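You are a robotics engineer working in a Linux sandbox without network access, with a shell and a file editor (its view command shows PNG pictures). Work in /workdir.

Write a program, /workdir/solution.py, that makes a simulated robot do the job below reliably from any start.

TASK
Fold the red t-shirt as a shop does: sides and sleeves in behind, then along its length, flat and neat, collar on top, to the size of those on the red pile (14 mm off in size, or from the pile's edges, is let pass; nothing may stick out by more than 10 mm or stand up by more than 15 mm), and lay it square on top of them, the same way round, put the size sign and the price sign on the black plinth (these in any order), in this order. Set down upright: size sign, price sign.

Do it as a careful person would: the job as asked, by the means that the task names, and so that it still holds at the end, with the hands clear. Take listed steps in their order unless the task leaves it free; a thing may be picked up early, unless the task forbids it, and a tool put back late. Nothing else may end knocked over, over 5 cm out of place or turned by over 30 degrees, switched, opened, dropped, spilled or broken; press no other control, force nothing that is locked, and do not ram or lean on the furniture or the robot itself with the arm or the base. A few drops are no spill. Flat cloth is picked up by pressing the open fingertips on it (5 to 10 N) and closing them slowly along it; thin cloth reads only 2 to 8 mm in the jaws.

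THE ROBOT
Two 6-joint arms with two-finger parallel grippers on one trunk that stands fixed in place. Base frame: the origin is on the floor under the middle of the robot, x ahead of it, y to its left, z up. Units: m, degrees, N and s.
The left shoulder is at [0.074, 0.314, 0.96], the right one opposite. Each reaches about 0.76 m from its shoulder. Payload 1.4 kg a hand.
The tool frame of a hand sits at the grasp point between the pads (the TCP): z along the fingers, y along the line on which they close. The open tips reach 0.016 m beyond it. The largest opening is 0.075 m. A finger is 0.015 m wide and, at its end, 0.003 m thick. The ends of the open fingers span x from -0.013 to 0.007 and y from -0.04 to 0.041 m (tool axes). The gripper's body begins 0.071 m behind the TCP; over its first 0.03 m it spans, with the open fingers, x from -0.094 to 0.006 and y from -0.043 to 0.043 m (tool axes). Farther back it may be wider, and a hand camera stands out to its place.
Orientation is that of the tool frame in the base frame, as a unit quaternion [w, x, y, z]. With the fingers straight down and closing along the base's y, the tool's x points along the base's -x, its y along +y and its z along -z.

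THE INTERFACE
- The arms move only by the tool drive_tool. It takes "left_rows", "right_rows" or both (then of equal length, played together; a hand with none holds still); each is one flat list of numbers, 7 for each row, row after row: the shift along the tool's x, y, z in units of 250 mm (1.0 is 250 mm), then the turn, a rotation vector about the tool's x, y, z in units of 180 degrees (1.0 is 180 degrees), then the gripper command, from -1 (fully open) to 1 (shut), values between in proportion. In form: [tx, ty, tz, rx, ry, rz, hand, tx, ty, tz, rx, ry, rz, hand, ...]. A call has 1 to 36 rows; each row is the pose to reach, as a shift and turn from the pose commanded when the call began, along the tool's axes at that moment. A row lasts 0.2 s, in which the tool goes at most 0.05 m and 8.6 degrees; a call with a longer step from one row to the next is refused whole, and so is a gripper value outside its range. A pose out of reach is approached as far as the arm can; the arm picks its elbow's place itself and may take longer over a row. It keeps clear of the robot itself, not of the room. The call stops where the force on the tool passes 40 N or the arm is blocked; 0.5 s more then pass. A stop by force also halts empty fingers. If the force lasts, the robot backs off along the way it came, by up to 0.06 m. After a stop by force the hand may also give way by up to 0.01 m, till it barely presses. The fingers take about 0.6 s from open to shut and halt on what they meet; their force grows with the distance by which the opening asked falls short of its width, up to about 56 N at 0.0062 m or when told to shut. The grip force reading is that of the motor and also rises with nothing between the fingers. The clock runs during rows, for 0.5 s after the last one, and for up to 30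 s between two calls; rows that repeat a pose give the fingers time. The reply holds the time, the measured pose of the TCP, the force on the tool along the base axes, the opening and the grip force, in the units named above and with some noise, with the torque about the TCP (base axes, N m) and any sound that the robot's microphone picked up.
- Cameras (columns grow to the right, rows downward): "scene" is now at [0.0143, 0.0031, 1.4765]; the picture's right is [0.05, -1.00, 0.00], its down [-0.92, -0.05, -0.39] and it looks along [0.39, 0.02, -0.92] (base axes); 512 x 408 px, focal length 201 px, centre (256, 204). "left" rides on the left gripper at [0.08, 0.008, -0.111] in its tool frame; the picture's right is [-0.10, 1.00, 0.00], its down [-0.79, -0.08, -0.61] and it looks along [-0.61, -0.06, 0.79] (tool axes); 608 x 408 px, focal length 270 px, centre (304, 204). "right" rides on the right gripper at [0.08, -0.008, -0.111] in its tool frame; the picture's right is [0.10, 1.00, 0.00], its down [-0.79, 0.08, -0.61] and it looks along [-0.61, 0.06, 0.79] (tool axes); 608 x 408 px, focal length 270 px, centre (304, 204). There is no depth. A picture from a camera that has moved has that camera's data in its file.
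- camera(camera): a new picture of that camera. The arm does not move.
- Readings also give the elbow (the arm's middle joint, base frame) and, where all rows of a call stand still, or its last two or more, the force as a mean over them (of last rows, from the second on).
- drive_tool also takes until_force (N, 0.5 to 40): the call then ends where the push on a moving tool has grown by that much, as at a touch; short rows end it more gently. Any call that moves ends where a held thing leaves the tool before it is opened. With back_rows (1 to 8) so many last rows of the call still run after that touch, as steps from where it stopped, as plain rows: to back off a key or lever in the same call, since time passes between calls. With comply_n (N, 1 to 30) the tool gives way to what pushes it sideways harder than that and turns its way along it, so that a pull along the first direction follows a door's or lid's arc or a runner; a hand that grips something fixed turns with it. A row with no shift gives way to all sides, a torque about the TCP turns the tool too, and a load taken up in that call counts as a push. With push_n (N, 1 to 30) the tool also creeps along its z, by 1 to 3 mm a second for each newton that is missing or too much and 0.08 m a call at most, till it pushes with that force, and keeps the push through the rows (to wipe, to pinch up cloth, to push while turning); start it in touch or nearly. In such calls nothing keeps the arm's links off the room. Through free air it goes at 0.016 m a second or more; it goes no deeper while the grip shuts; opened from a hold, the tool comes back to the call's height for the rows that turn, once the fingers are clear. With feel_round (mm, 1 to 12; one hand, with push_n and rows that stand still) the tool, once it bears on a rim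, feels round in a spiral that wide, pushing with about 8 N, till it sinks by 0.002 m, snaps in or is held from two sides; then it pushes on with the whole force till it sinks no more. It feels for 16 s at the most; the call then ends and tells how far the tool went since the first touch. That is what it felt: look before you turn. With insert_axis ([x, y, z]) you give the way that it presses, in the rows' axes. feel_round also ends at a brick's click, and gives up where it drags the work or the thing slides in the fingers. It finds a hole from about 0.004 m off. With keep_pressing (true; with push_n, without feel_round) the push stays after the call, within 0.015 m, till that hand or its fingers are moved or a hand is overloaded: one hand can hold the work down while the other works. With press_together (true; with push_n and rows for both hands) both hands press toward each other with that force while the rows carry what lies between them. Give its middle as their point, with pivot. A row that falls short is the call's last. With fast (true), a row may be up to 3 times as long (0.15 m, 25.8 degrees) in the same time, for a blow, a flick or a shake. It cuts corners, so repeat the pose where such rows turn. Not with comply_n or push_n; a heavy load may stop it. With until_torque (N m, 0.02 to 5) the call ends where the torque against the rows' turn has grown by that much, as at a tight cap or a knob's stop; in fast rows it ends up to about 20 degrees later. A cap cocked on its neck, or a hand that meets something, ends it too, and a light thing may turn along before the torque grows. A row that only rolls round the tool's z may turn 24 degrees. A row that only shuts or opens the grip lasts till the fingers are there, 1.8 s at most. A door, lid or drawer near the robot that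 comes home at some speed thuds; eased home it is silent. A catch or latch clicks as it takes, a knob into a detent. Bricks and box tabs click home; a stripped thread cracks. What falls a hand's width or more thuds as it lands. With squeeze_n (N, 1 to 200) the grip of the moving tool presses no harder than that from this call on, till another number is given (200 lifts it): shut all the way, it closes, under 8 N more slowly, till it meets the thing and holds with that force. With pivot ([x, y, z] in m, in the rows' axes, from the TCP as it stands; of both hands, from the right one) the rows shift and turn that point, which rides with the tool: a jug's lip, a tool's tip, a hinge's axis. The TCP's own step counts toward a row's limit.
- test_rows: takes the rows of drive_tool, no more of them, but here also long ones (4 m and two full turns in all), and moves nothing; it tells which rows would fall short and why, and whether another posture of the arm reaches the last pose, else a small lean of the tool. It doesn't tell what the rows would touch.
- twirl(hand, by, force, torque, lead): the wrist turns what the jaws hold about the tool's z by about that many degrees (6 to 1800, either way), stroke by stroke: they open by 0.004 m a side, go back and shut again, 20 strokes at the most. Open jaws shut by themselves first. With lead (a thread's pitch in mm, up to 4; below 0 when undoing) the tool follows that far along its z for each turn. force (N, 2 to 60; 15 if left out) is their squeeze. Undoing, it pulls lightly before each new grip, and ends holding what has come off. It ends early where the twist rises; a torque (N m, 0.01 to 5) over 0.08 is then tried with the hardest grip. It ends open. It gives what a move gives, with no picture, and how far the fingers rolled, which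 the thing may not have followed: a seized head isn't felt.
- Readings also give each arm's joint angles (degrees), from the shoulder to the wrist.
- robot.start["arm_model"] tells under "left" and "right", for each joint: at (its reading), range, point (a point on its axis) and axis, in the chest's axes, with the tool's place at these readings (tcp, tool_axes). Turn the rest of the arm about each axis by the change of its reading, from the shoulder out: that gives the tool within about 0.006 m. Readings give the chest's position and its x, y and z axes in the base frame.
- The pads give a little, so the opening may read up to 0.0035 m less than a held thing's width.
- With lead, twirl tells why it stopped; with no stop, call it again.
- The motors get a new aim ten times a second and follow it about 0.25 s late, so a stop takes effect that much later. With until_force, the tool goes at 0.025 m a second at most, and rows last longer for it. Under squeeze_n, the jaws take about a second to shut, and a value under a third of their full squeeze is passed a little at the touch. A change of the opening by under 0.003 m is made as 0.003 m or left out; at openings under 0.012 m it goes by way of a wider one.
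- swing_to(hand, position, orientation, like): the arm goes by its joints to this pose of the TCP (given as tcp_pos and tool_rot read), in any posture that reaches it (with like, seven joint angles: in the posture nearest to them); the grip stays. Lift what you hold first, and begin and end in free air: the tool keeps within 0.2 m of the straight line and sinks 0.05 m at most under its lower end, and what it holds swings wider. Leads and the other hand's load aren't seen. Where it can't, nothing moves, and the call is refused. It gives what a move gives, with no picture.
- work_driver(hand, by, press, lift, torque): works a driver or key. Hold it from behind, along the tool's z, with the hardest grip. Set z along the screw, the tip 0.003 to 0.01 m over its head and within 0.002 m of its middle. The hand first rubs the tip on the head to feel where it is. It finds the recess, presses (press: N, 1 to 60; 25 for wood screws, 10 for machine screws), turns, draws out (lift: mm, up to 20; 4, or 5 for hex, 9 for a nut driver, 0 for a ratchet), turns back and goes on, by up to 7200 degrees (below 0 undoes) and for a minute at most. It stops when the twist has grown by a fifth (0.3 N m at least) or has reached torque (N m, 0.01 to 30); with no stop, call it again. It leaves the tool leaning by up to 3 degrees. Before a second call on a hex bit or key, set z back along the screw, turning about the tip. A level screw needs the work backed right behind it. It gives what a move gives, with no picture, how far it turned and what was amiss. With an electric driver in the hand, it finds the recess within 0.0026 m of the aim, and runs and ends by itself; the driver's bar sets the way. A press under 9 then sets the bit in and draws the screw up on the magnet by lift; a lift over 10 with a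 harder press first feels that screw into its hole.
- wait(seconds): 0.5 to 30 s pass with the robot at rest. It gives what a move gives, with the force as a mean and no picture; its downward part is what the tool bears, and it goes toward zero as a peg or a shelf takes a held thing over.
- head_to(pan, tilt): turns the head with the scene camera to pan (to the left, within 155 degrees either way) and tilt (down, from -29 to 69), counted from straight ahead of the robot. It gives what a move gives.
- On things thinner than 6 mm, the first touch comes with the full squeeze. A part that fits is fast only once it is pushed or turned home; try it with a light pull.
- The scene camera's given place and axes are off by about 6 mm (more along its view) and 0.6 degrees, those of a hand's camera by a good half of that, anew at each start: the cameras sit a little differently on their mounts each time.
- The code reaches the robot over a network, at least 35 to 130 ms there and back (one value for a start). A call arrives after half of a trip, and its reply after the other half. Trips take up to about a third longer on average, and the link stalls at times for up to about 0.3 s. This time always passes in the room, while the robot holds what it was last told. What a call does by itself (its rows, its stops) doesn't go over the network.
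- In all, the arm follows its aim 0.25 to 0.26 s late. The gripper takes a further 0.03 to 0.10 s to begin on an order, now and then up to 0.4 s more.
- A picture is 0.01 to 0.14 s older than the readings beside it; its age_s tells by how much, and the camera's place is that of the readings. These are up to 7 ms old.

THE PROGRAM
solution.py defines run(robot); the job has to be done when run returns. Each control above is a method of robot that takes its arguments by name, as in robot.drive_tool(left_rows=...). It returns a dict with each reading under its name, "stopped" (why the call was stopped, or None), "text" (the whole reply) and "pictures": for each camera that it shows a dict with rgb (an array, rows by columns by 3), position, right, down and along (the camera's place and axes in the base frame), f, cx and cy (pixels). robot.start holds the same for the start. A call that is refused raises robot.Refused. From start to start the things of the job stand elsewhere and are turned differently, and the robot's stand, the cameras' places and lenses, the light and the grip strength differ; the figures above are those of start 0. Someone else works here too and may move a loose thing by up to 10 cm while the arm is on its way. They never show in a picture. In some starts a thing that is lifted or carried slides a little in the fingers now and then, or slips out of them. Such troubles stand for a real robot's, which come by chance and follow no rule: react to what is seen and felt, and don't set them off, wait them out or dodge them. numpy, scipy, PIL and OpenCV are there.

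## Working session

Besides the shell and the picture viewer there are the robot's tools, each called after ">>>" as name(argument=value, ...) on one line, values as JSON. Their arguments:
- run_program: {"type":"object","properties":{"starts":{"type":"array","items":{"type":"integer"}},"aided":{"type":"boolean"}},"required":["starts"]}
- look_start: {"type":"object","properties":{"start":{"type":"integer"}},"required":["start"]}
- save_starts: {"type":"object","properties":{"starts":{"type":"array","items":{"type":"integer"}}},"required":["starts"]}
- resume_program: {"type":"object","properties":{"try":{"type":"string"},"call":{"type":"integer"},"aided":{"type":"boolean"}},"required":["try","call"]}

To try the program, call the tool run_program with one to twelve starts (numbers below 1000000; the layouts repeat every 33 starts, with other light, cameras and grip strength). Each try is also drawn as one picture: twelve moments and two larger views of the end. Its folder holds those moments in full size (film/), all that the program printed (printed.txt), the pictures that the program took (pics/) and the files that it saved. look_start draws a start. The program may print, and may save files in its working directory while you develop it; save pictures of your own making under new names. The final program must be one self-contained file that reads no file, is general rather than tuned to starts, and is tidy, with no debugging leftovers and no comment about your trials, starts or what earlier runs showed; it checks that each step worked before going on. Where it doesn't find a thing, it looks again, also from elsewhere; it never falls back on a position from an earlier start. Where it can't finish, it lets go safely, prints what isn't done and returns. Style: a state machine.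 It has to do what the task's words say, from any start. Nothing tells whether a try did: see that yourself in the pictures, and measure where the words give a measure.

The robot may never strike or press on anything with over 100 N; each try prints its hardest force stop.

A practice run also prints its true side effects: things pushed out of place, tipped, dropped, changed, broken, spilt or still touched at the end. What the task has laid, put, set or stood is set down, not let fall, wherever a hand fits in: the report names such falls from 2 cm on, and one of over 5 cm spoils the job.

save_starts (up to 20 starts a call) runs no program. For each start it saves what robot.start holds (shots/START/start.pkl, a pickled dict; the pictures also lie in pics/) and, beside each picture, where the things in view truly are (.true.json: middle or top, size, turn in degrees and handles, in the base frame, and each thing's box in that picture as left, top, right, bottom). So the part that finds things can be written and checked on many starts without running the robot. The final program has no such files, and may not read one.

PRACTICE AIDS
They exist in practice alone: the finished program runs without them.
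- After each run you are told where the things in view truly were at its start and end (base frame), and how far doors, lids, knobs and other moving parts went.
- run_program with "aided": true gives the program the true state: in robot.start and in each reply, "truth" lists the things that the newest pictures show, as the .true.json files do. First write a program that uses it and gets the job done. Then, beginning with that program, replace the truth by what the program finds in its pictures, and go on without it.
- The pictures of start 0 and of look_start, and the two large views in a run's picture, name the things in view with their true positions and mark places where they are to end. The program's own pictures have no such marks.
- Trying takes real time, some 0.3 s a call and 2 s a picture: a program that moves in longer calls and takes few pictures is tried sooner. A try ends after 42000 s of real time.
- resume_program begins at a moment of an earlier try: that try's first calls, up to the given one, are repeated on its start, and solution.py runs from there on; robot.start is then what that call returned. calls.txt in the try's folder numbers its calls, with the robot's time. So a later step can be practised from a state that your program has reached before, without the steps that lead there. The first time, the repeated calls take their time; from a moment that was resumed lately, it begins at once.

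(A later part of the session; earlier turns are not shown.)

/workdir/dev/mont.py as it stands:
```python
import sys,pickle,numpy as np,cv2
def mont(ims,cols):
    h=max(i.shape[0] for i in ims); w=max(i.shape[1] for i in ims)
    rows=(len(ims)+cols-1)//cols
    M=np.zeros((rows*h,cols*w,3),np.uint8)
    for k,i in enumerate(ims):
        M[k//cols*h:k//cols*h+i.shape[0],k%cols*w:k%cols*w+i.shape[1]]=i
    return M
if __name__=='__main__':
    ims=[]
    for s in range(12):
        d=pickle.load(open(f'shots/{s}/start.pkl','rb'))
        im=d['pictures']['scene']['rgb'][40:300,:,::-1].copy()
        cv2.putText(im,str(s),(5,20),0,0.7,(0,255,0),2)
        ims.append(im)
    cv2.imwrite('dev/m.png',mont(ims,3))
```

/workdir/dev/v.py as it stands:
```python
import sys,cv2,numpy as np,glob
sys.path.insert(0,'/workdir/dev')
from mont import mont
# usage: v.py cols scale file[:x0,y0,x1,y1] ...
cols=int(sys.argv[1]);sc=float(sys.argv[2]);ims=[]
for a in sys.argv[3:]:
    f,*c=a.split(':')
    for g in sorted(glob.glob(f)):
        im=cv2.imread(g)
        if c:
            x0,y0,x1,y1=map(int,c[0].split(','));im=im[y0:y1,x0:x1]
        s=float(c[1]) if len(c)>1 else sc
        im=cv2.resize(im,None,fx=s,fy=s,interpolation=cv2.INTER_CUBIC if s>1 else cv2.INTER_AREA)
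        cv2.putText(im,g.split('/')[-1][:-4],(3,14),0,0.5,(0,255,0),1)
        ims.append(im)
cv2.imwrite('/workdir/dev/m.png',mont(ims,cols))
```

```bash
cd /workdir; cat runs/008_start2/log.txt | cut -c1-220; ls runs/008_start2; grep -h -E "^(L|R) u|^shirt|Traceback|NOTOK" runs/008_start*/log.txt | cut -c1-200
```

```text
layout 2 /workdir/runs/008_start2
  t=4.0 l n=12 tip=[187.2 570.1 235.6] d=[ 1. -1.  1.] z=[ 0.02  0.04 -1.  ] F=[-1.4, -3.2, -0.7] w=75.0 gf=0.0 wall=2   
  t=8.4 r n=19 tip=[ 185.4 -570.9  233.2] d=[-1.  1. -2.] z=[ 0.01 -0.03 -1.  ] F=[0.2, -0.9, -0.5] w=75.0 gf=0.0 wall=5   
shirt0 (0.3003 0.0085 5.4)
  t=17.2 l n=32 tip=[515.9 127.8 115.5] d=[0. 1. 1.] z=[-0.2  -0.61 -0.77] F=[-7.8, 1.1, -0.6] w=75.0 gf=0.1 wall=11   
  t=19.0 l n=6 tip=[345.8 187.9 119.2] d=[ 0. -0. -0.] z=[ 0.3  -0.59 -0.75] F=[3.5, -0.9, 0.3] w=75.0 gf=0.0 wall=13   
  t=21.3 l n=8 tip=[385.2 183.7 111. ] d=[-0. -1.  0.] z=[ 0.   -0.67 -0.75] F=[-5.5, -1.6, 1.1] w=75.0 gf=0.0 wall=15   
  t=24.5 l n=13 tip=[439.1  24.7 140.6] d=[ 0.  1. -1.] z=[ 0.17 -0.   -0.99] F=[-8.6, 6.3, -1.7] w=75.0 gf=0.0 wall=18   
  t=27.0 l n=9 tip=[313.1  71.3 112. ] d=[-0.  0. -0.] z=[ 0.56 -0.4  -0.73] F=[1.5, -1.1, 0.7] w=75.0 gf=0.1 wall=20   
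  t=28.7 l n=5 tip=[321.   71.5 109.6] d=[ 1. -0. -0.] z=[ 0.48 -0.35 -0.81] F=[0.2, -0.2, 2.5] w=75.0 gf=0.1 wall=21   
  t=31.2 l n=9 tip=[364.7 -44.8 112.3] d=[-0.  0.  0.] z=[ 0.51  0.44 -0.74] F=[-1.8, 3.7, 0.5] w=75.0 gf=0.0 wall=23   
  t=32.4 l n=3 tip=[411.3 -15.9 111.1] d=[ 1. -2.  3.] z=[ 0.43  0.43 -0.79] F=[0.5, -1.9, 1.5] w=75.0 gf=0.1 wall=24   
  t=37.7 l n=23 tip=[183.1 573.1 234.1] d=[-3.  2. -1.] z=[ 0.01  0.04 -1.  ] F=[1.6, 2.9, 0.2] w=75.0 gf=0.1 wall=28   
  t=45.0 r n=32 tip=[ 532.4 -168.6  133.3] d=[ 2. -2.  3.] z=[-0.09  0.58 -0.81] F=[4.3, -0.2, 0.5] w=75.0 gf=0.1 wall=32   
  t=46.4 r n=4 tip=[ 507.  -104.5  109.1] d=[-2.  1. -1.] z=[-0.17  0.59 -0.79] F=[-11.3, -1.7, -0.8] w=75.0 gf=0.1 wall=34   
  t=48.6 r n=8 tip=[467.1  34.2 147.3] d=[ 1.  1. -0.] z=[ 0.24  0.08 -0.97] F=[7.3, 7.7, 1.4] w=75.0 gf=0.1 wall=35   
  t=50.9 r n=8 tip=[ 377.  -152.2  113.8] d=[0. 1. 2.] z=[ 0.31  0.57 -0.76] F=[3.1, 1.3, -0.6] w=75.0 gf=0.1 wall=37   
  t=52.9 r n=6 tip=[346.8 -32.1 116.9] d=[-1. -1. -2.] z=[ 0.57  0.33 -0.75] F=[1.1, 0.4, 2.5] w=75.0 gf=0.2 wall=38   
  t=54.7 r n=6 tip=[307.1  65.3 150.2] d=[1. 1. 1.] z=[ 0.47 -0.14 -0.87] F=[1.2, 1.8, -0.1] w=75.0 gf=0.0 wall=40   
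  t=57.4 r n=10 tip=[365.1 -48.6 113.7] d=[ 2. -0.  1.] z=[ 0.52  0.43 -0.74] F=[-0.4, 0.9, 3.7] w=75.0 gf=0.0 wall=42   
  t=59.8 r n=9 tip=[297.9  72.9 131.6] d=[-1. -1. -0.] z=[ 0.45 -0.27 -0.85] F=[1.7, 5.5, 1.3] w=75.0 gf=0.1 wall=44   
  t=65.3 r n=24 tip=[ 184.6 -569.3  235.3] d=[-2.  2.  0.] z=[ 0.01 -0.04 -1.  ] F=[-0.3, 1.6, -1.2] w=75.0 gf=0.1 wall=47   
shirt (0.2940 0.0085 5.0) [1.07 0.96 0.99 0.99 1.1  0.96 1.   1.04 1.05 1.13 0.95 1.01 0.98 0.94 1.04 0.95 0.94]
CAL {'arm': {'left': [0.00262, -0.01634, 0.0169, -0.03094, 0.0183, -0.05661, 0.01186, 0.00398, 0.01013, -0.00067, 0.00139, -0.00203, 0.00264], 'right': [0.01252, -0.02395, 0.00554, -0.02565, -0.0562, 0.03841, 0.01742, 0.
  pic v01_cal_s
   truth [0.473, 0.026, 0.742] top 0.749 [[0.303, -0.124, 0.742], [0.279, 0.144, 0.745], [0.541, 0.242, 0.743], [0.579, -0.174, 0.743]] [0.633, 0.041, 0.742]
L u 0.22 op 0.04 out 0.004 steps 6 pin 1 tilt 12 vg 0.15124324324324323
  t=69.8 l n=17 tip=[499.8 195.2  56.5] d=[ 1. -3.  7.] z=[ 0.21  0.01 -0.98] F=[2.5, -0.4, 1.2] w=40.0 gf=0.1 wall=51   
  t=71.0 l n=3 tip=[499.8 194.6  11.2] d=[ 1. -3.  5.] z=[ 0.21  0.01 -0.98] F=[-2.2, 0.8, 2.1] w=40.0 gf=0.0 wall=51   
  t=72.7 l n=6 tip=[501.2 195.2   0.6] d=[ 3. -3. -5.] z=[ 0.21  0.01 -0.98] F=[4.2, -1.7, 8.1] w=40.0 gf=0.1 wall=66 {'push_n': 6}  
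  t=74.7 l n=7 tip=[504.4 181.3  -0.1] d=[ 4.  3. -0.] z=[ 0.22  0.04 -0.97] F=[-2.9, 2.8, 9.0] w=3.8 gf=5.8 wall=86 {'push_n': 6}  
  pic v02_Lpinch_l
  t=76.5 l n=6 tip=[507.5 106.4  58.3] d=[ 1. -2. -4.] z=[ 0.21  0.01 -0.98] F=[-7.8, 3.4, -0.4] w=3.6 gf=5.5 wall=108   
  pic v03_Lmid_l
  pic v04_Lmid_s
   truth [0.475, 0.027, 0.75] top 0.816 [[0.31, -0.112, 0.742], [0.284, 0.105, 0.757], [0.518, 0.141, 0.777], [0.58, -0.158, 0.742]] [0.633, 0.057, 0.742]
  t=78.4 l n=6 tip=[514.6  37.5  10.5] d=[ 2. -2. -1.] z=[ 0.21  0.01 -0.98] F=[2.5, -1.1, 0.8] w=3.6 gf=6.0 wall=132   
  pic v05_Lend_l
  pic v06_Lend_s
   truth [0.476, 0.013, 0.745] top 0.768 [[0.31, -0.112, 0.742], [0.292, 0.075, 0.748], [0.549, 0.075, 0.752], [0.58, -0.158, 0.742]] [0.633, 0.056, 0.742]
  t=79.8 l n=3 tip=[516.8  17.2  19. ] d=[ 3. -2. -3.] z=[ 0.21  0.01 -0.98] F=[-2.5, 3.1, 0.2] w=40.0 gf=0.0 wall=148   
  t=81.1 l n=4 tip=[516.7  17.6  74.2] d=[ 3. -2. -6.] z=[ 0.25 -0.01 -0.97] F=[-1.8, 1.2, -2.0] w=40.0 gf=0.1 wall=152   
  t=82.9 l n=6 tip=[391.   45.5 169.5] d=[-0. -2. -0.] z=[ 0.09 -0.02 -1.  ] F=[-3.5, 2.9, -2.5] w=75.0 gf=0.1 wall=153   
  pic v07_Ldone_l
  t=87.3 l n=19 tip=[188.6 576.  234.5] d=[-0.  1.  1.] z=[ 0.    0.05 -1.  ] F=[1.9, 3.6, 1.3] w=75.0 gf=0.0 wall=156   
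  pic v08_Ldone_s
   truth [0.476, 0.014, 0.745] top 0.77 [[0.31, -0.112, 0.742], [0.292, 0.075, 0.747], [0.553, 0.072, 0.753], [0.58, -0.158, 0.742]] [0.633, 0.056, 0.742]
R u 0.22 op 0.04 out 0.004 steps 6 pin 0 tilt 20 vg 0.15124324324324323
  t=91.8 r n=19 tip=[ 529.4 -145.3   53.3] d=[ 1. -2.  3.] z=[ 0.34  0.03 -0.94] F=[-6.7, -2.3, 0.3] w=40.0 gf=0.0 wall=160   
  t=93.0 r n=3 tip=[ 530.5 -143.4    9.2] d=[ 3. -0.  3.] z=[ 0.34  0.03 -0.94] F=[-0.9, 0.3, 2.2] w=40.0 gf=0.0 wall=161   
  t=94.8 r n=6 tip=[ 536.2 -141.8   -1. ] d=[ 8.  1. -7.] z=[ 0.34  0.03 -0.94] F=[-1.2, -0.1, 7.5] w=40.0 gf=0.1 wall=173 {'push_n': 6}  
  t=102.7 r n=7 tip=[ 541.6 -137.    -1.8] d=[11.  5.  1.] z=[ 0.36  0.05 -0.93] F=[-1.4, 0.3, 9.3] w=2.0 gf=49.9 wall=239 {'push_n': 6}  
  pic v09_Rpinch_r
  t=104.8 r n=7 tip=[524.6 -54.1  58.6] d=[ 4. -0. -3.] z=[ 0.34  0.03 -0.94] F=[-7.0, -5.3, 0.3] w=2.0 gf=49.8 wall=256   
  pic v10_Rmid_r
  pic v11_Rmid_s
   truth [0.479, 0.011, 0.75] top 0.815 [[0.313, -0.12, 0.745], [0.298, 0.067, 0.747], [0.557, 0.06, 0.755], [0.551, -0.08, 0.79]] [0.636, 0.047, 0.742]
  t=106.7 r n=6 tip=[518.6  14.8   8.6] d=[ 4. -1. -3.] z=[ 0.34  0.03 -0.94] F=[-4.7, -3.4, 1.9] w=2.0 gf=50.2 wall=276   
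  pic v12_Rend_r
  pic v13_Rend_s
   truth [0.478, 0.021, 0.747] top 0.769 [[0.304, -0.07, 0.754], [0.298, 0.067, 0.747], [0.557, 0.064, 0.757], [0.538, -0.016, 0.759]] [0.636, 0.047, 0.742]
  t=108.3 r n=3 tip=[517.7  36.2  18.8] d=[ 5.  0. -3.] z=[ 0.34  0.04 -0.94] F=[-8.6, -8.3, 1.8] w=39.8 gf=0.0 wall=294   
  t=109.7 r n=4 tip=[515.9  35.6  75.7] d=[ 3. -0. -4.] z=[ 0.37  0.06 -0.93] F=[9.0, 6.1, 0.6] w=39.8 gf=0.0 wall=299   
  t=111.7 r n=6 tip=[397.  -12.4 169.3] d=[ 1.  0. -1.] z=[ 0.08  0.04 -1.  ] F=[0.5, 1.0, 0.4] w=74.8 gf=0.0 wall=300   
  pic v14_Rdone_r
  t=116.5 r n=21 tip=[ 186.8 -577.7  233.2] d=[ 3. -1.  1.] z=[-0.03 -0.08 -1.  ] F=[3.4, -6.6, 2.2] w=74.8 gf=0.1 wall=303   
  pic v15_Rdone_s
   truth [0.478, 0.022, 0.747] top 0.77 [[0.304, -0.072, 0.756], [0.298, 0.067, 0.747], [0.561, 0.071, 0.751], [0.541, -0.01, 0.763]] [0.636, 0.047, 0.742]
calls.txt
film
film.png
log.txt
pics
printed.txt
solution.py
v01_cal_s.json
v01_cal_s.png
v02_Lpinch_l.json
v02_Lpinch_l.png
v03_Lmid_l.json
v03_Lmid_l.png
v04_Lmid_s.json
v04_Lmid_s.png
v05_Lend_l.json
v05_Lend_l.png
v06_Lend_s.json
v06_Lend_s.png
v07_Ldone_l.json
v07_Ldone_l.png
v08_Ldone_s.json
v08_Ldone_s.png
v09_Rpinch_r.json
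v09_Rpinch_r.png
v10_Rmid_r.json
v10_Rmid_r.png
v11_Rmid_s.json
v11_Rmid_s.png
v12_Rend_r.json
v12_Rend_r.png
v13_Rend_s.json
v13_Rend_s.png
v14_Rdone_r.json
v14_Rdone_r.png
v15_Rdone_s.json
v15_Rdone_s.png
shirt0 (0.2800 0.0317 0.2)
shirt (0.2906 0.0266 0.1) [1.09 0.97 0.96 1.11 1.08 1.03 0.95 1.01 1.03 1.   1.07 0.98 0.96 1.16 1.08 1.1  1.12]
L u 0.26 op 0.04 out 0.004 steps 6 pin 1 tilt 24 vg 0.17502702702702702
R u 0.26 op 0.04 out -0.008 steps 6 pin 1 tilt 30 vg 0.163027027027027
shirt0 (0.2977 0.0258 15.1)
shirt (0.2881 0.0320 15.0) [1.11 1.   0.98 0.92 0.97 1.02 1.02 1.01 1.07 1.11 0.95 1.   1.06 1.01 1.   1.1  1.05]
L u 0.22 op 0.03 out 0.004 steps 5 pin 1 tilt 2 vg 0.16124324324324324
R u 0.22 op 0.03 out -0.008 steps 5 pin 1 tilt 27 vg 0.14924324324324323
  t=113.2 r n=24 tip=[ 176.  -569.6  257. ] d=[-3. -5. 25.] z=[-0.07 -0.04 -1.  ] F=[-0.1, 0.9, -1.6] w=75.0 gf=0.0 wall=284   NOTOK
Traceback (most recent call last):
shirt0 (0.2835 -0.0019 4.5)
shirt (0.2790 0.0007 4.9) [1.09 0.99 0.87 0.95 0.97 1.13 0.95 1.01 0.95 1.   1.05 1.01 1.01 1.08 0.95 1.11 1.04]
L u 0.205 op 0.04 out 0.004 steps 6 pin 1 tilt 5 vg 0.14232432432432432
R u 0.205 op 0.03 out -0.008 steps 5 pin 0 tilt 11 vg 0.14032432432432432
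shirt0 (0.3003 0.0085 5.4)
shirt (0.2940 0.0085 5.0) [1.07 0.96 0.99 0.99 1.1  0.96 1.   1.04 1.05 1.13 0.95 1.01 0.98 0.94 1.04 0.95 0.94]
L u 0.22 op 0.04 out 0.004 steps 6 pin 1 tilt 12 vg 0.15124324324324323
R u 0.22 op 0.04 out 0.004 steps 6 pin 0 tilt 20 vg 0.15124324324324323
shirt0 (0.2577 0.1039 2.3)
shirt (0.2475 0.0913 1.9) [1.05 0.97 1.12 1.   1.   1.01 1.07 1.09 1.13 1.35 0.94 1.   1.38 0.91 1.02 1.13 0.98]
L u 0.24 op 0.04 out -0.008 steps 6 pin 1 tilt 0 vg 0.1511351351351351
R u 0.24 op 0.04 out 0.004 steps 2 pin 1 tilt 31 vg 0.1631351351351351
shirt0 (0.2846 0.0114 3.4)
shirt (0.2384 0.0136 2.4) [1.09 0.99 0.99 1.04 1.09 0.93 1.06 1.01 1.03 0.92 1.06 0.95 1.18 1.02 1.06 1.08 1.08]
L u 0.24 op 0.02 out 0.004 steps 4 pin 1 tilt 10 vg 0.18313513513513513
R u 0.24 op 0.02 out -0.008 steps 4 pin 1 tilt 15 vg 0.17113513513513512
  t=97.2 r n=9 tip=[479.3   2.2  56.8] d=[  2. -30.  45.] z=[ 0.26  0.01 -0.97] F=[0.4, -0.4, -1.1] w=0.0 gf=0.2 wall=244  ['stopped in row 6 (right hand): the held thing left the tool; the commanded 
shirt0 (0.2615 0.0191 -2.4)
shirt (0.2592 0.0246 -3.0) [1.06 0.98 0.97 1.02 1.09 1.01 1.03 1.07 1.06 0.87 1.09 1.12 1.01 1.05 1.08 1.09 1.03]
L u 0.24 op 0.04 out 0.004 steps 6 pin 1 tilt 13 vg 0.1631351351351351
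R u 0.24 op 0.03 out 0.004 steps 5 pin 1 tilt 19 vg 0.17313513513513512
shirt0 (0.3025 0.0427 -2.2)
shirt (0.2890 0.0481 -1.7) [1.09 1.   0.99 1.15 1.16 0.94 1.03 1.04 1.02 1.14 1.   0.74 1.01 1.02 1.01 0.99 0.91]
L u 0.23 op 0.05 out 0.004 steps 6 pin 1 tilt 12 vg 0.14718918918918922
R u 0.23 op 0.03 out 0.004 steps 2 pin 0 tilt 27 vg 0.1671891891891892
```

```bash
cd /workdir; python3 dev/ortho.py 4 0.22,0.68,-0.2,0.3,0.745,0.0012 'runs/008_start*/v*Rdone_s.png'
```

```text
(no output)
```

View /workdir/dev/m.png

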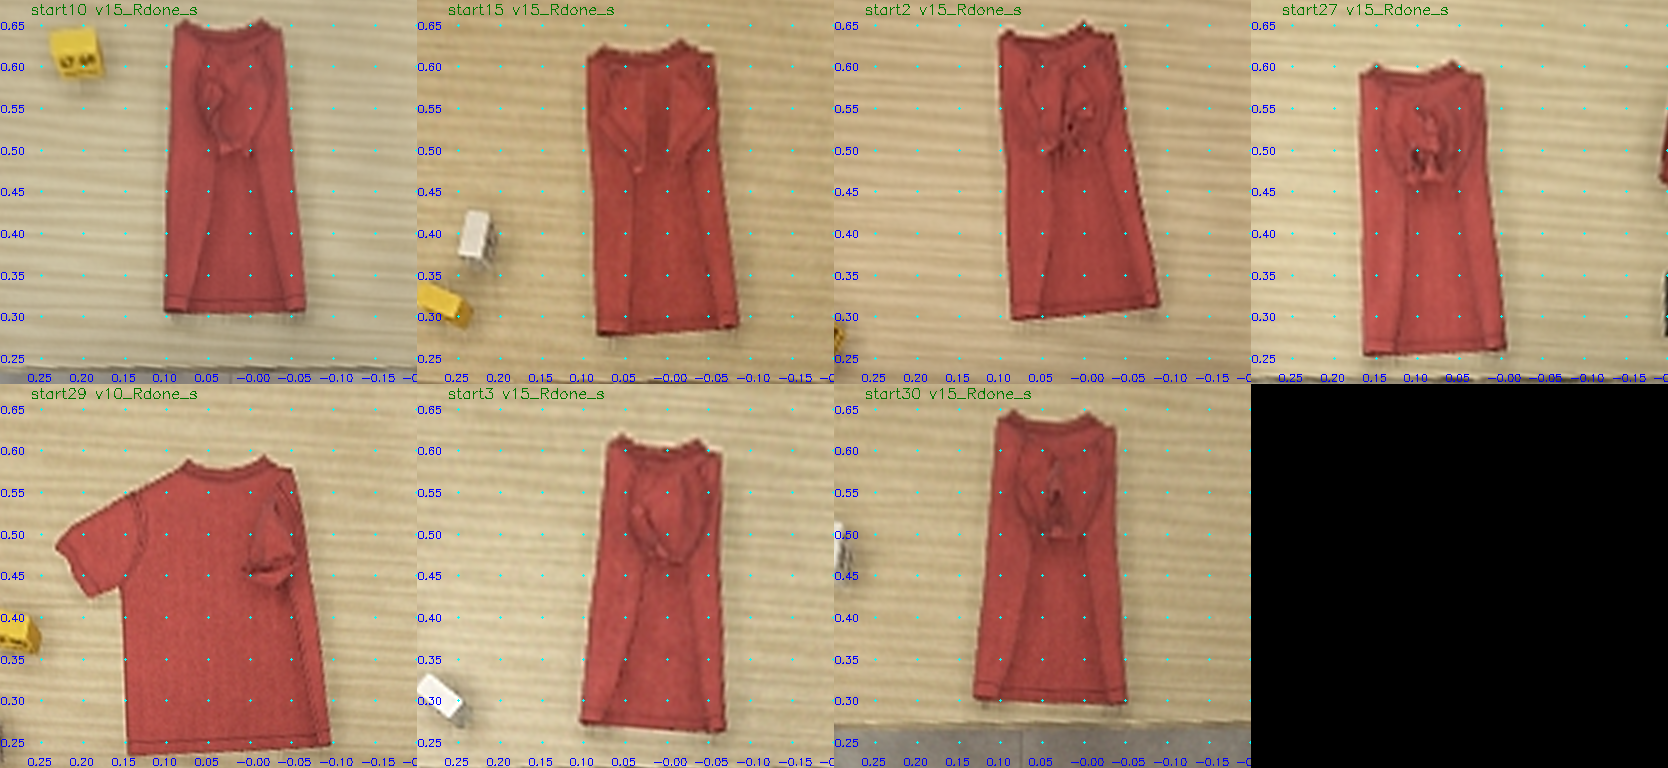

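```bash
cd /workdir; python3 dev/v.py 4 0.8 'runs/008_start10/v0[2357]_*_l.png' 'runs/008_start10/v09*_r.png' 'runs/008_start10/v1[024]_*_r.png'  'runs/008_start3/v0[2357]_*_l.png' 'runs/008_start3/v09*_r.png' 'runs/008_start3/v1[024]_*_r.png'; for s in 3 10 12 15 27 29 30; do echo == $s; grep -E "^(L|R) u|n=[3-8] .*push_n" runs/008_start$s/log.txt | cut -c1-150; done
```

```text
== 3
L u 0.24 op 0.04 out 0.004 steps 6 pin 1 tilt 13 vg 0.1631351351351351
  t=73.8 l n=6 tip=[514.  192.4   0. ] d=[ 5. -2. -6.] z=[ 0.23 -0.01 -0.97] F=[-5.0, -0.3, 7.0] w=40.0 gf=0.1 wall=65 {'push_n': 6}  
  t=75.8 l n=7 tip=[516.  178.8  -0.1] d=[6. 3. 1.] z=[ 0.24  0.02 -0.97] F=[-3.7, 4.0, 7.2] w=2.7 gf=49.7 wall=84 {'push_n': 6}  
R u 0.24 op 0.03 out 0.004 steps 5 pin 1 tilt 19 vg 0.17313513513513512
  t=96.5 r n=6 tip=[ 492.  -173.5    0.6] d=[ 3.  3. -5.] z=[ 0.33 -0.01 -0.94] F=[-4.7, -0.4, 7.4] w=30.4 gf=0.0 wall=194 {'push_n': 6}  
  t=98.3 r n=6 tip=[ 496.4 -161.7   -0.1] d=[ 4. -0. -1.] z=[ 0.34 -0.03 -0.94] F=[-4.0, -3.5, 9.1] w=1.8 gf=49.7 wall=213 {'push_n': 6}  
== 10
L u 0.26 op 0.04 out 0.004 steps 6 pin 1 tilt 24 vg 0.17502702702702702
  t=77.7 l n=6 tip=[556.2 219.3   0.5] d=[ 6. -3. -5.] z=[ 0.41 -0.01 -0.91] F=[-5.2, -0.2, 6.2] w=40.0 gf=0.0 wall=71 {'push_n': 6}  
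  t=79.7 l n=7 tip=[563.9 204.7   0.3] d=[10.  3.  0.] z=[ 0.44  0.02 -0.9 ] F=[-5.0, 2.4, 7.5] w=2.2 gf=60.1 wall=92 {'push_n': 6}  
R u 0.26 op 0.04 out -0.008 steps 6 pin 1 tilt 30 vg 0.163027027027027
  t=101.9 r n=6 tip=[ 556.7 -152.5    3. ] d=[ 6.  3. -3.] z=[ 0.51  0.01 -0.86] F=[-4.3, -0.7, 6.6] w=40.0 gf=0.1 wall=205 {'push_n': 6}  
  t=103.9 r n=7 tip=[ 566.  -136.5    2.1] d=[13. -1.  1.] z=[ 0.54 -0.01 -0.84] F=[-3.0, -2.9, 7.4] w=2.8 gf=60.1 wall=225 {'push_n': 6}  
== 12
L u 0.22 op 0.03 out 0.004 steps 5 pin 1 tilt 2 vg 0.16124324324324324
  t=73.0 l n=6 tip=[455.8 259.3  -0.3] d=[ 1.  0. -6.] z=[ 0.03  0.01 -1.  ] F=[-4.6, -0.2, 8.2] w=30.2 gf=0.4 wall=65 {'push_n': 6}  
  t=74.8 l n=6 tip=[456.7 250.5  -0.2] d=[-3.  5. -0.] z=[ 0.02  0.03 -1.  ] F=[-3.2, 3.4, 8.6] w=3.9 gf=7.2 wall=84 {'push_n': 6}  
R u 0.22 op 0.03 out -0.008 steps 5 pin 1 tilt 27 vg 0.14924324324324323
  t=97.1 r n=6 tip=[553.3 -64.8   1.8] d=[10.  5. -4.] z=[ 0.45  0.12 -0.89] F=[-4.5, -0.7, 3.2] w=29.7 gf=0.2 wall=201 {'push_n': 6}  
  t=98.8 r n=6 tip=[558.8 -51.4   0.4] d=[15.  3.  2.] z=[ 0.47  0.11 -0.87] F=[-5.1, -3.8, 7.5] w=1.7 gf=60.0 wall=222 {'push_n': 6}  
== 15
L u 0.205 op 0.04 out 0.004 steps 6 pin 1 tilt 5 vg 0.14232432432432432
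  t=72.2 l n=6 tip=[468.2 179.6  -1. ] d=[-1. -0. -7.] z=[ 0.08  0.   -1.  ] F=[-3.7, 0.4, 8.5] w=40.0 gf=0.1 wall=66 {'push_n': 6}  
  t=74.1 l n=7 tip=[468.6 167.4  -1.4] d=[-3.  6. -0.] z=[ 0.08  0.03 -1.  ] F=[-3.0, 4.1, 9.5] w=3.2 gf=51.0 wall=88 {'push_n': 6}  
R u 0.205 op 0.03 out -0.008 steps 5 pin 0 tilt 11 vg 0.14032432432432432
  t=94.2 r n=6 tip=[ 496.2 -135.6    0.5] d=[-0.  1. -6.] z=[ 0.19  0.01 -0.98] F=[-5.6, -0.8, 8.7] w=29.6 gf=0.1 wall=181 {'push_n': 6}  
  t=97.4 r n=6 tip=[ 498.  -135.3   -0.4] d=[ 0.  1. -1.] z=[ 0.2   0.01 -0.98] F=[1.8, 1.1, 11.0] w=2.4 gf=50.6 wall=215 {'push_n': 6}  
== 27
L u 0.24 op 0.04 out -0.008 steps 6 pin 1 tilt 0 vg 0.1511351351351351
  t=77.5 l n=6 tip=[480.6 269.6  -0.5] d=[-1. -1. -7.] z=[ 0. -0. -1.] F=[-0.7, -0.1, 7.6] w=40.0 gf=0.1 wall=69 {'push_n': 6}  
  t=79.6 l n=7 tip=[479.3 258.1  -0.5] d=[-3.  7.  1.] z=[-0.    0.03 -1.  ] F=[0.3, 3.3, 9.1] w=2.5 gf=59.2 wall=97 {'push_n': 6}  
R u 0.24 op 0.04 out 0.004 steps 2 pin 1 tilt 31 vg 0.1631351351351351
  t=100.8 r n=6 tip=[498.7 -81.8   3.3] d=[ 5.  2. -3.] z=[ 0.52  0.02 -0.85] F=[0.0, 0.4, 3.0] w=40.0 gf=0.0 wall=189 {'push_n': 6}  
  t=102.0 r n=3 tip=[503.7 -63.2   2.7] d=[8. 0. 1.] z=[ 0.53  0.02 -0.84] F=[-3.9, -2.7, 6.4] w=2.0 gf=58.8 wall=202 {'push_n': 6}  
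== 29
L u 0.24 op 0.02 out 0.004 steps 4 pin 1 tilt 10 vg 0.18313513513513513
  t=75.0 l n=6 tip=[472.1 216.9  -0.6] d=[ 2.  0. -7.] z=[ 0.17  0.01 -0.99] F=[-3.7, -0.6, 8.6] w=20.5 gf=0.1 wall=66 {'push_n': 6}  
  t=76.8 l n=5 tip=[472.9 212.   -0.7] d=[ 1.  5. -0.] z=[ 0.17  0.03 -0.98] F=[-3.5, 2.9, 9.9] w=0.0 gf=41.7 wall=80 {'push_n': 6}  
R u 0.24 op 0.02 out -0.008 steps 4 pin 1 tilt 15 vg 0.17113513513513512
  t=89.7 r n=6 tip=[ 487.2 -154.8   -0.2] d=[ 1.  2. -6.] z=[ 0.26  0.01 -0.97] F=[-3.7, -1.4, 7.9] w=20.0 gf=0.2 wall=115 {'push_n': 6}  
  t=91.3 r n=5 tip=[ 488.5 -150.1   -0.4] d=[ 1. -2. -0.] z=[ 0.26 -0.   -0.97] F=[-3.4, -3.0, 9.2] w=1.6 gf=10.3 wall=138 {'push_n': 6}  
== 30
L u 0.23 op 0.05 out 0.004 steps 6 pin 1 tilt 12 vg 0.14718918918918922
  t=72.2 l n=6 tip=[526.5 212.2  -0. ] d=[ 3. -1. -6.] z=[ 0.21 -0.01 -0.98] F=[-3.8, -0.1, 7.4] w=50.2 gf=0.1 wall=66 {'push_n': 6}  
  t=74.2 l n=7 tip=[529.4 194.9   0.1] d=[ 4.  6. -0.] z=[ 0.22  0.02 -0.98] F=[-2.7, 2.4, 8.7] w=3.0 gf=52.4 wall=88 {'push_n': 6}  
R u 0.23 op 0.03 out 0.004 steps 2 pin 0 tilt 27 vg 0.1671891891891892
  t=94.1 r n=6 tip=[ 520.3 -137.8    0.3] d=[ 7.  3. -6.] z=[ 0.46 -0.   -0.89] F=[-5.7, -1.5, 7.0] w=30.4 gf=0.1 wall=183 {'push_n': 6}  
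  t=96.3 r n=3 tip=[ 525.5 -135.1   -0.2] d=[8. 6. 1.] z=[ 0.48  0.01 -0.88] F=[0.3, 0.2, 8.8] w=1.7 gf=53.1 wall=207 {'push_n': 6}  
```

View /workdir/dev/m.png

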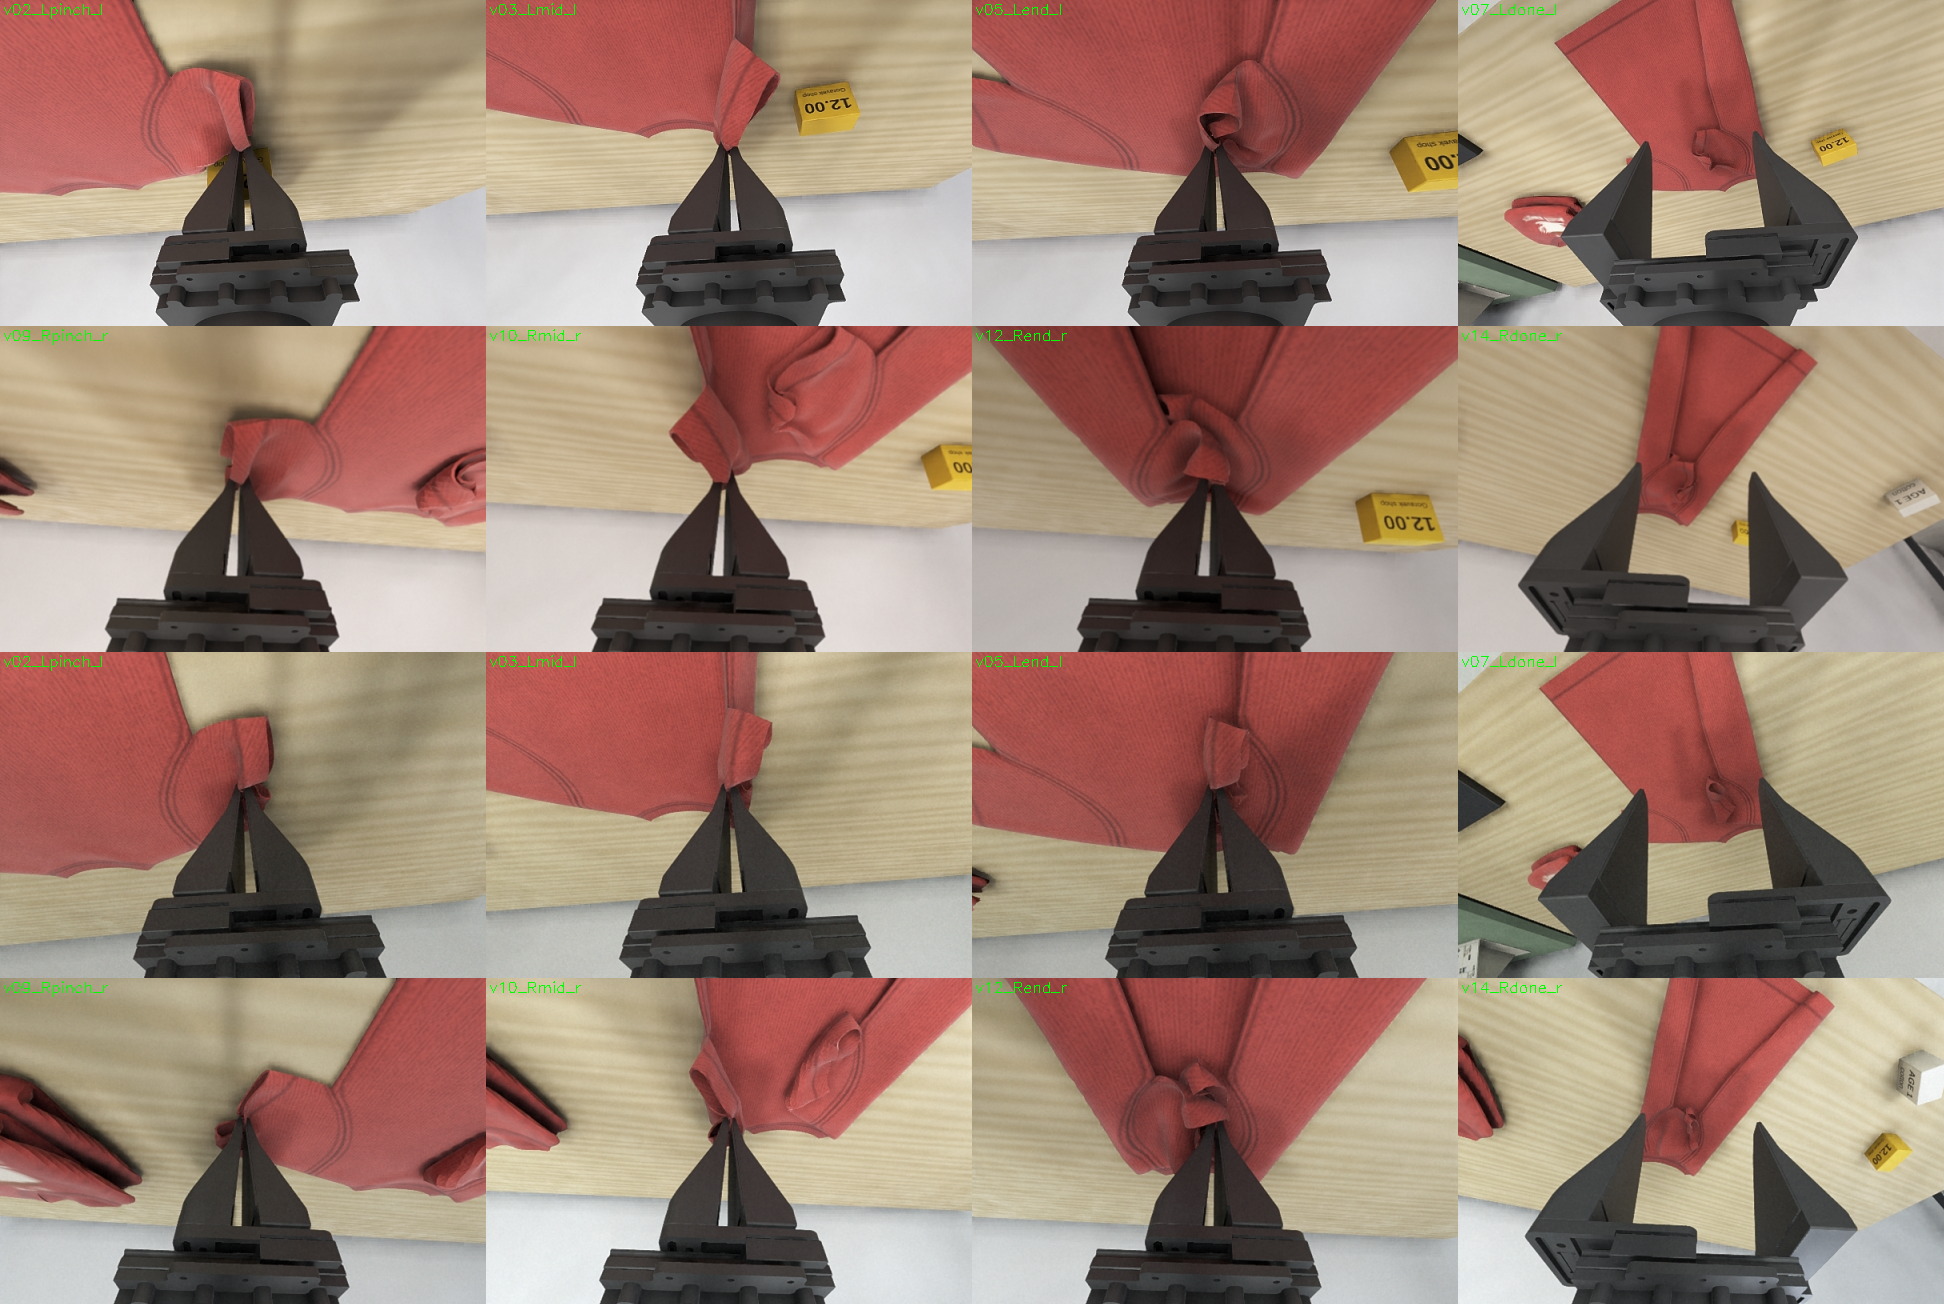

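```bash
cd /workdir; python3 dev/ortho.py 4 0.42,0.68,-0.1,0.2,0.755,0.0007 'runs/008_start*/v*Ldone_l.png' 'runs/008_start*/v*Rdone_r.png'; grep -h -A1 "done_s" runs/008_start*/log.txt | grep truth | cut -c1-50
```

```text
   truth [0.465, 0.009, 0.745] top 0.765 [[0.285, 
   truth [0.472, 0.02, 0.747] top 0.77 [[0.291, -0
   truth [0.477, 0.066, 0.745] top 0.77 [[0.336, -
   truth [0.467, 0.002, 0.745] top 0.769 [[0.297, 
   truth [0.465, 0.012, 0.747] top 0.769 [[0.289, 
   truth [0.476, 0.014, 0.745] top 0.77 [[0.31, -0
   truth [0.478, 0.022, 0.747] top 0.77 [[0.304, -
   truth [0.433, 0.087, 0.745] top 0.772 [[0.26, -
   truth [0.437, 0.092, 0.747] top 0.773 [[0.258, 
   truth [0.432, 0.034, 0.745] top 0.776 [[0.256, 
   truth [0.453, 0.003, 0.745] top 0.771 [[0.27, -
   truth [0.455, 0.014, 0.747] top 0.777 [[0.268, 
   truth [0.477, 0.025, 0.745] top 0.778 [[0.294, 
   truth [0.48, 0.033, 0.747] top 0.785 [[0.295, -
```

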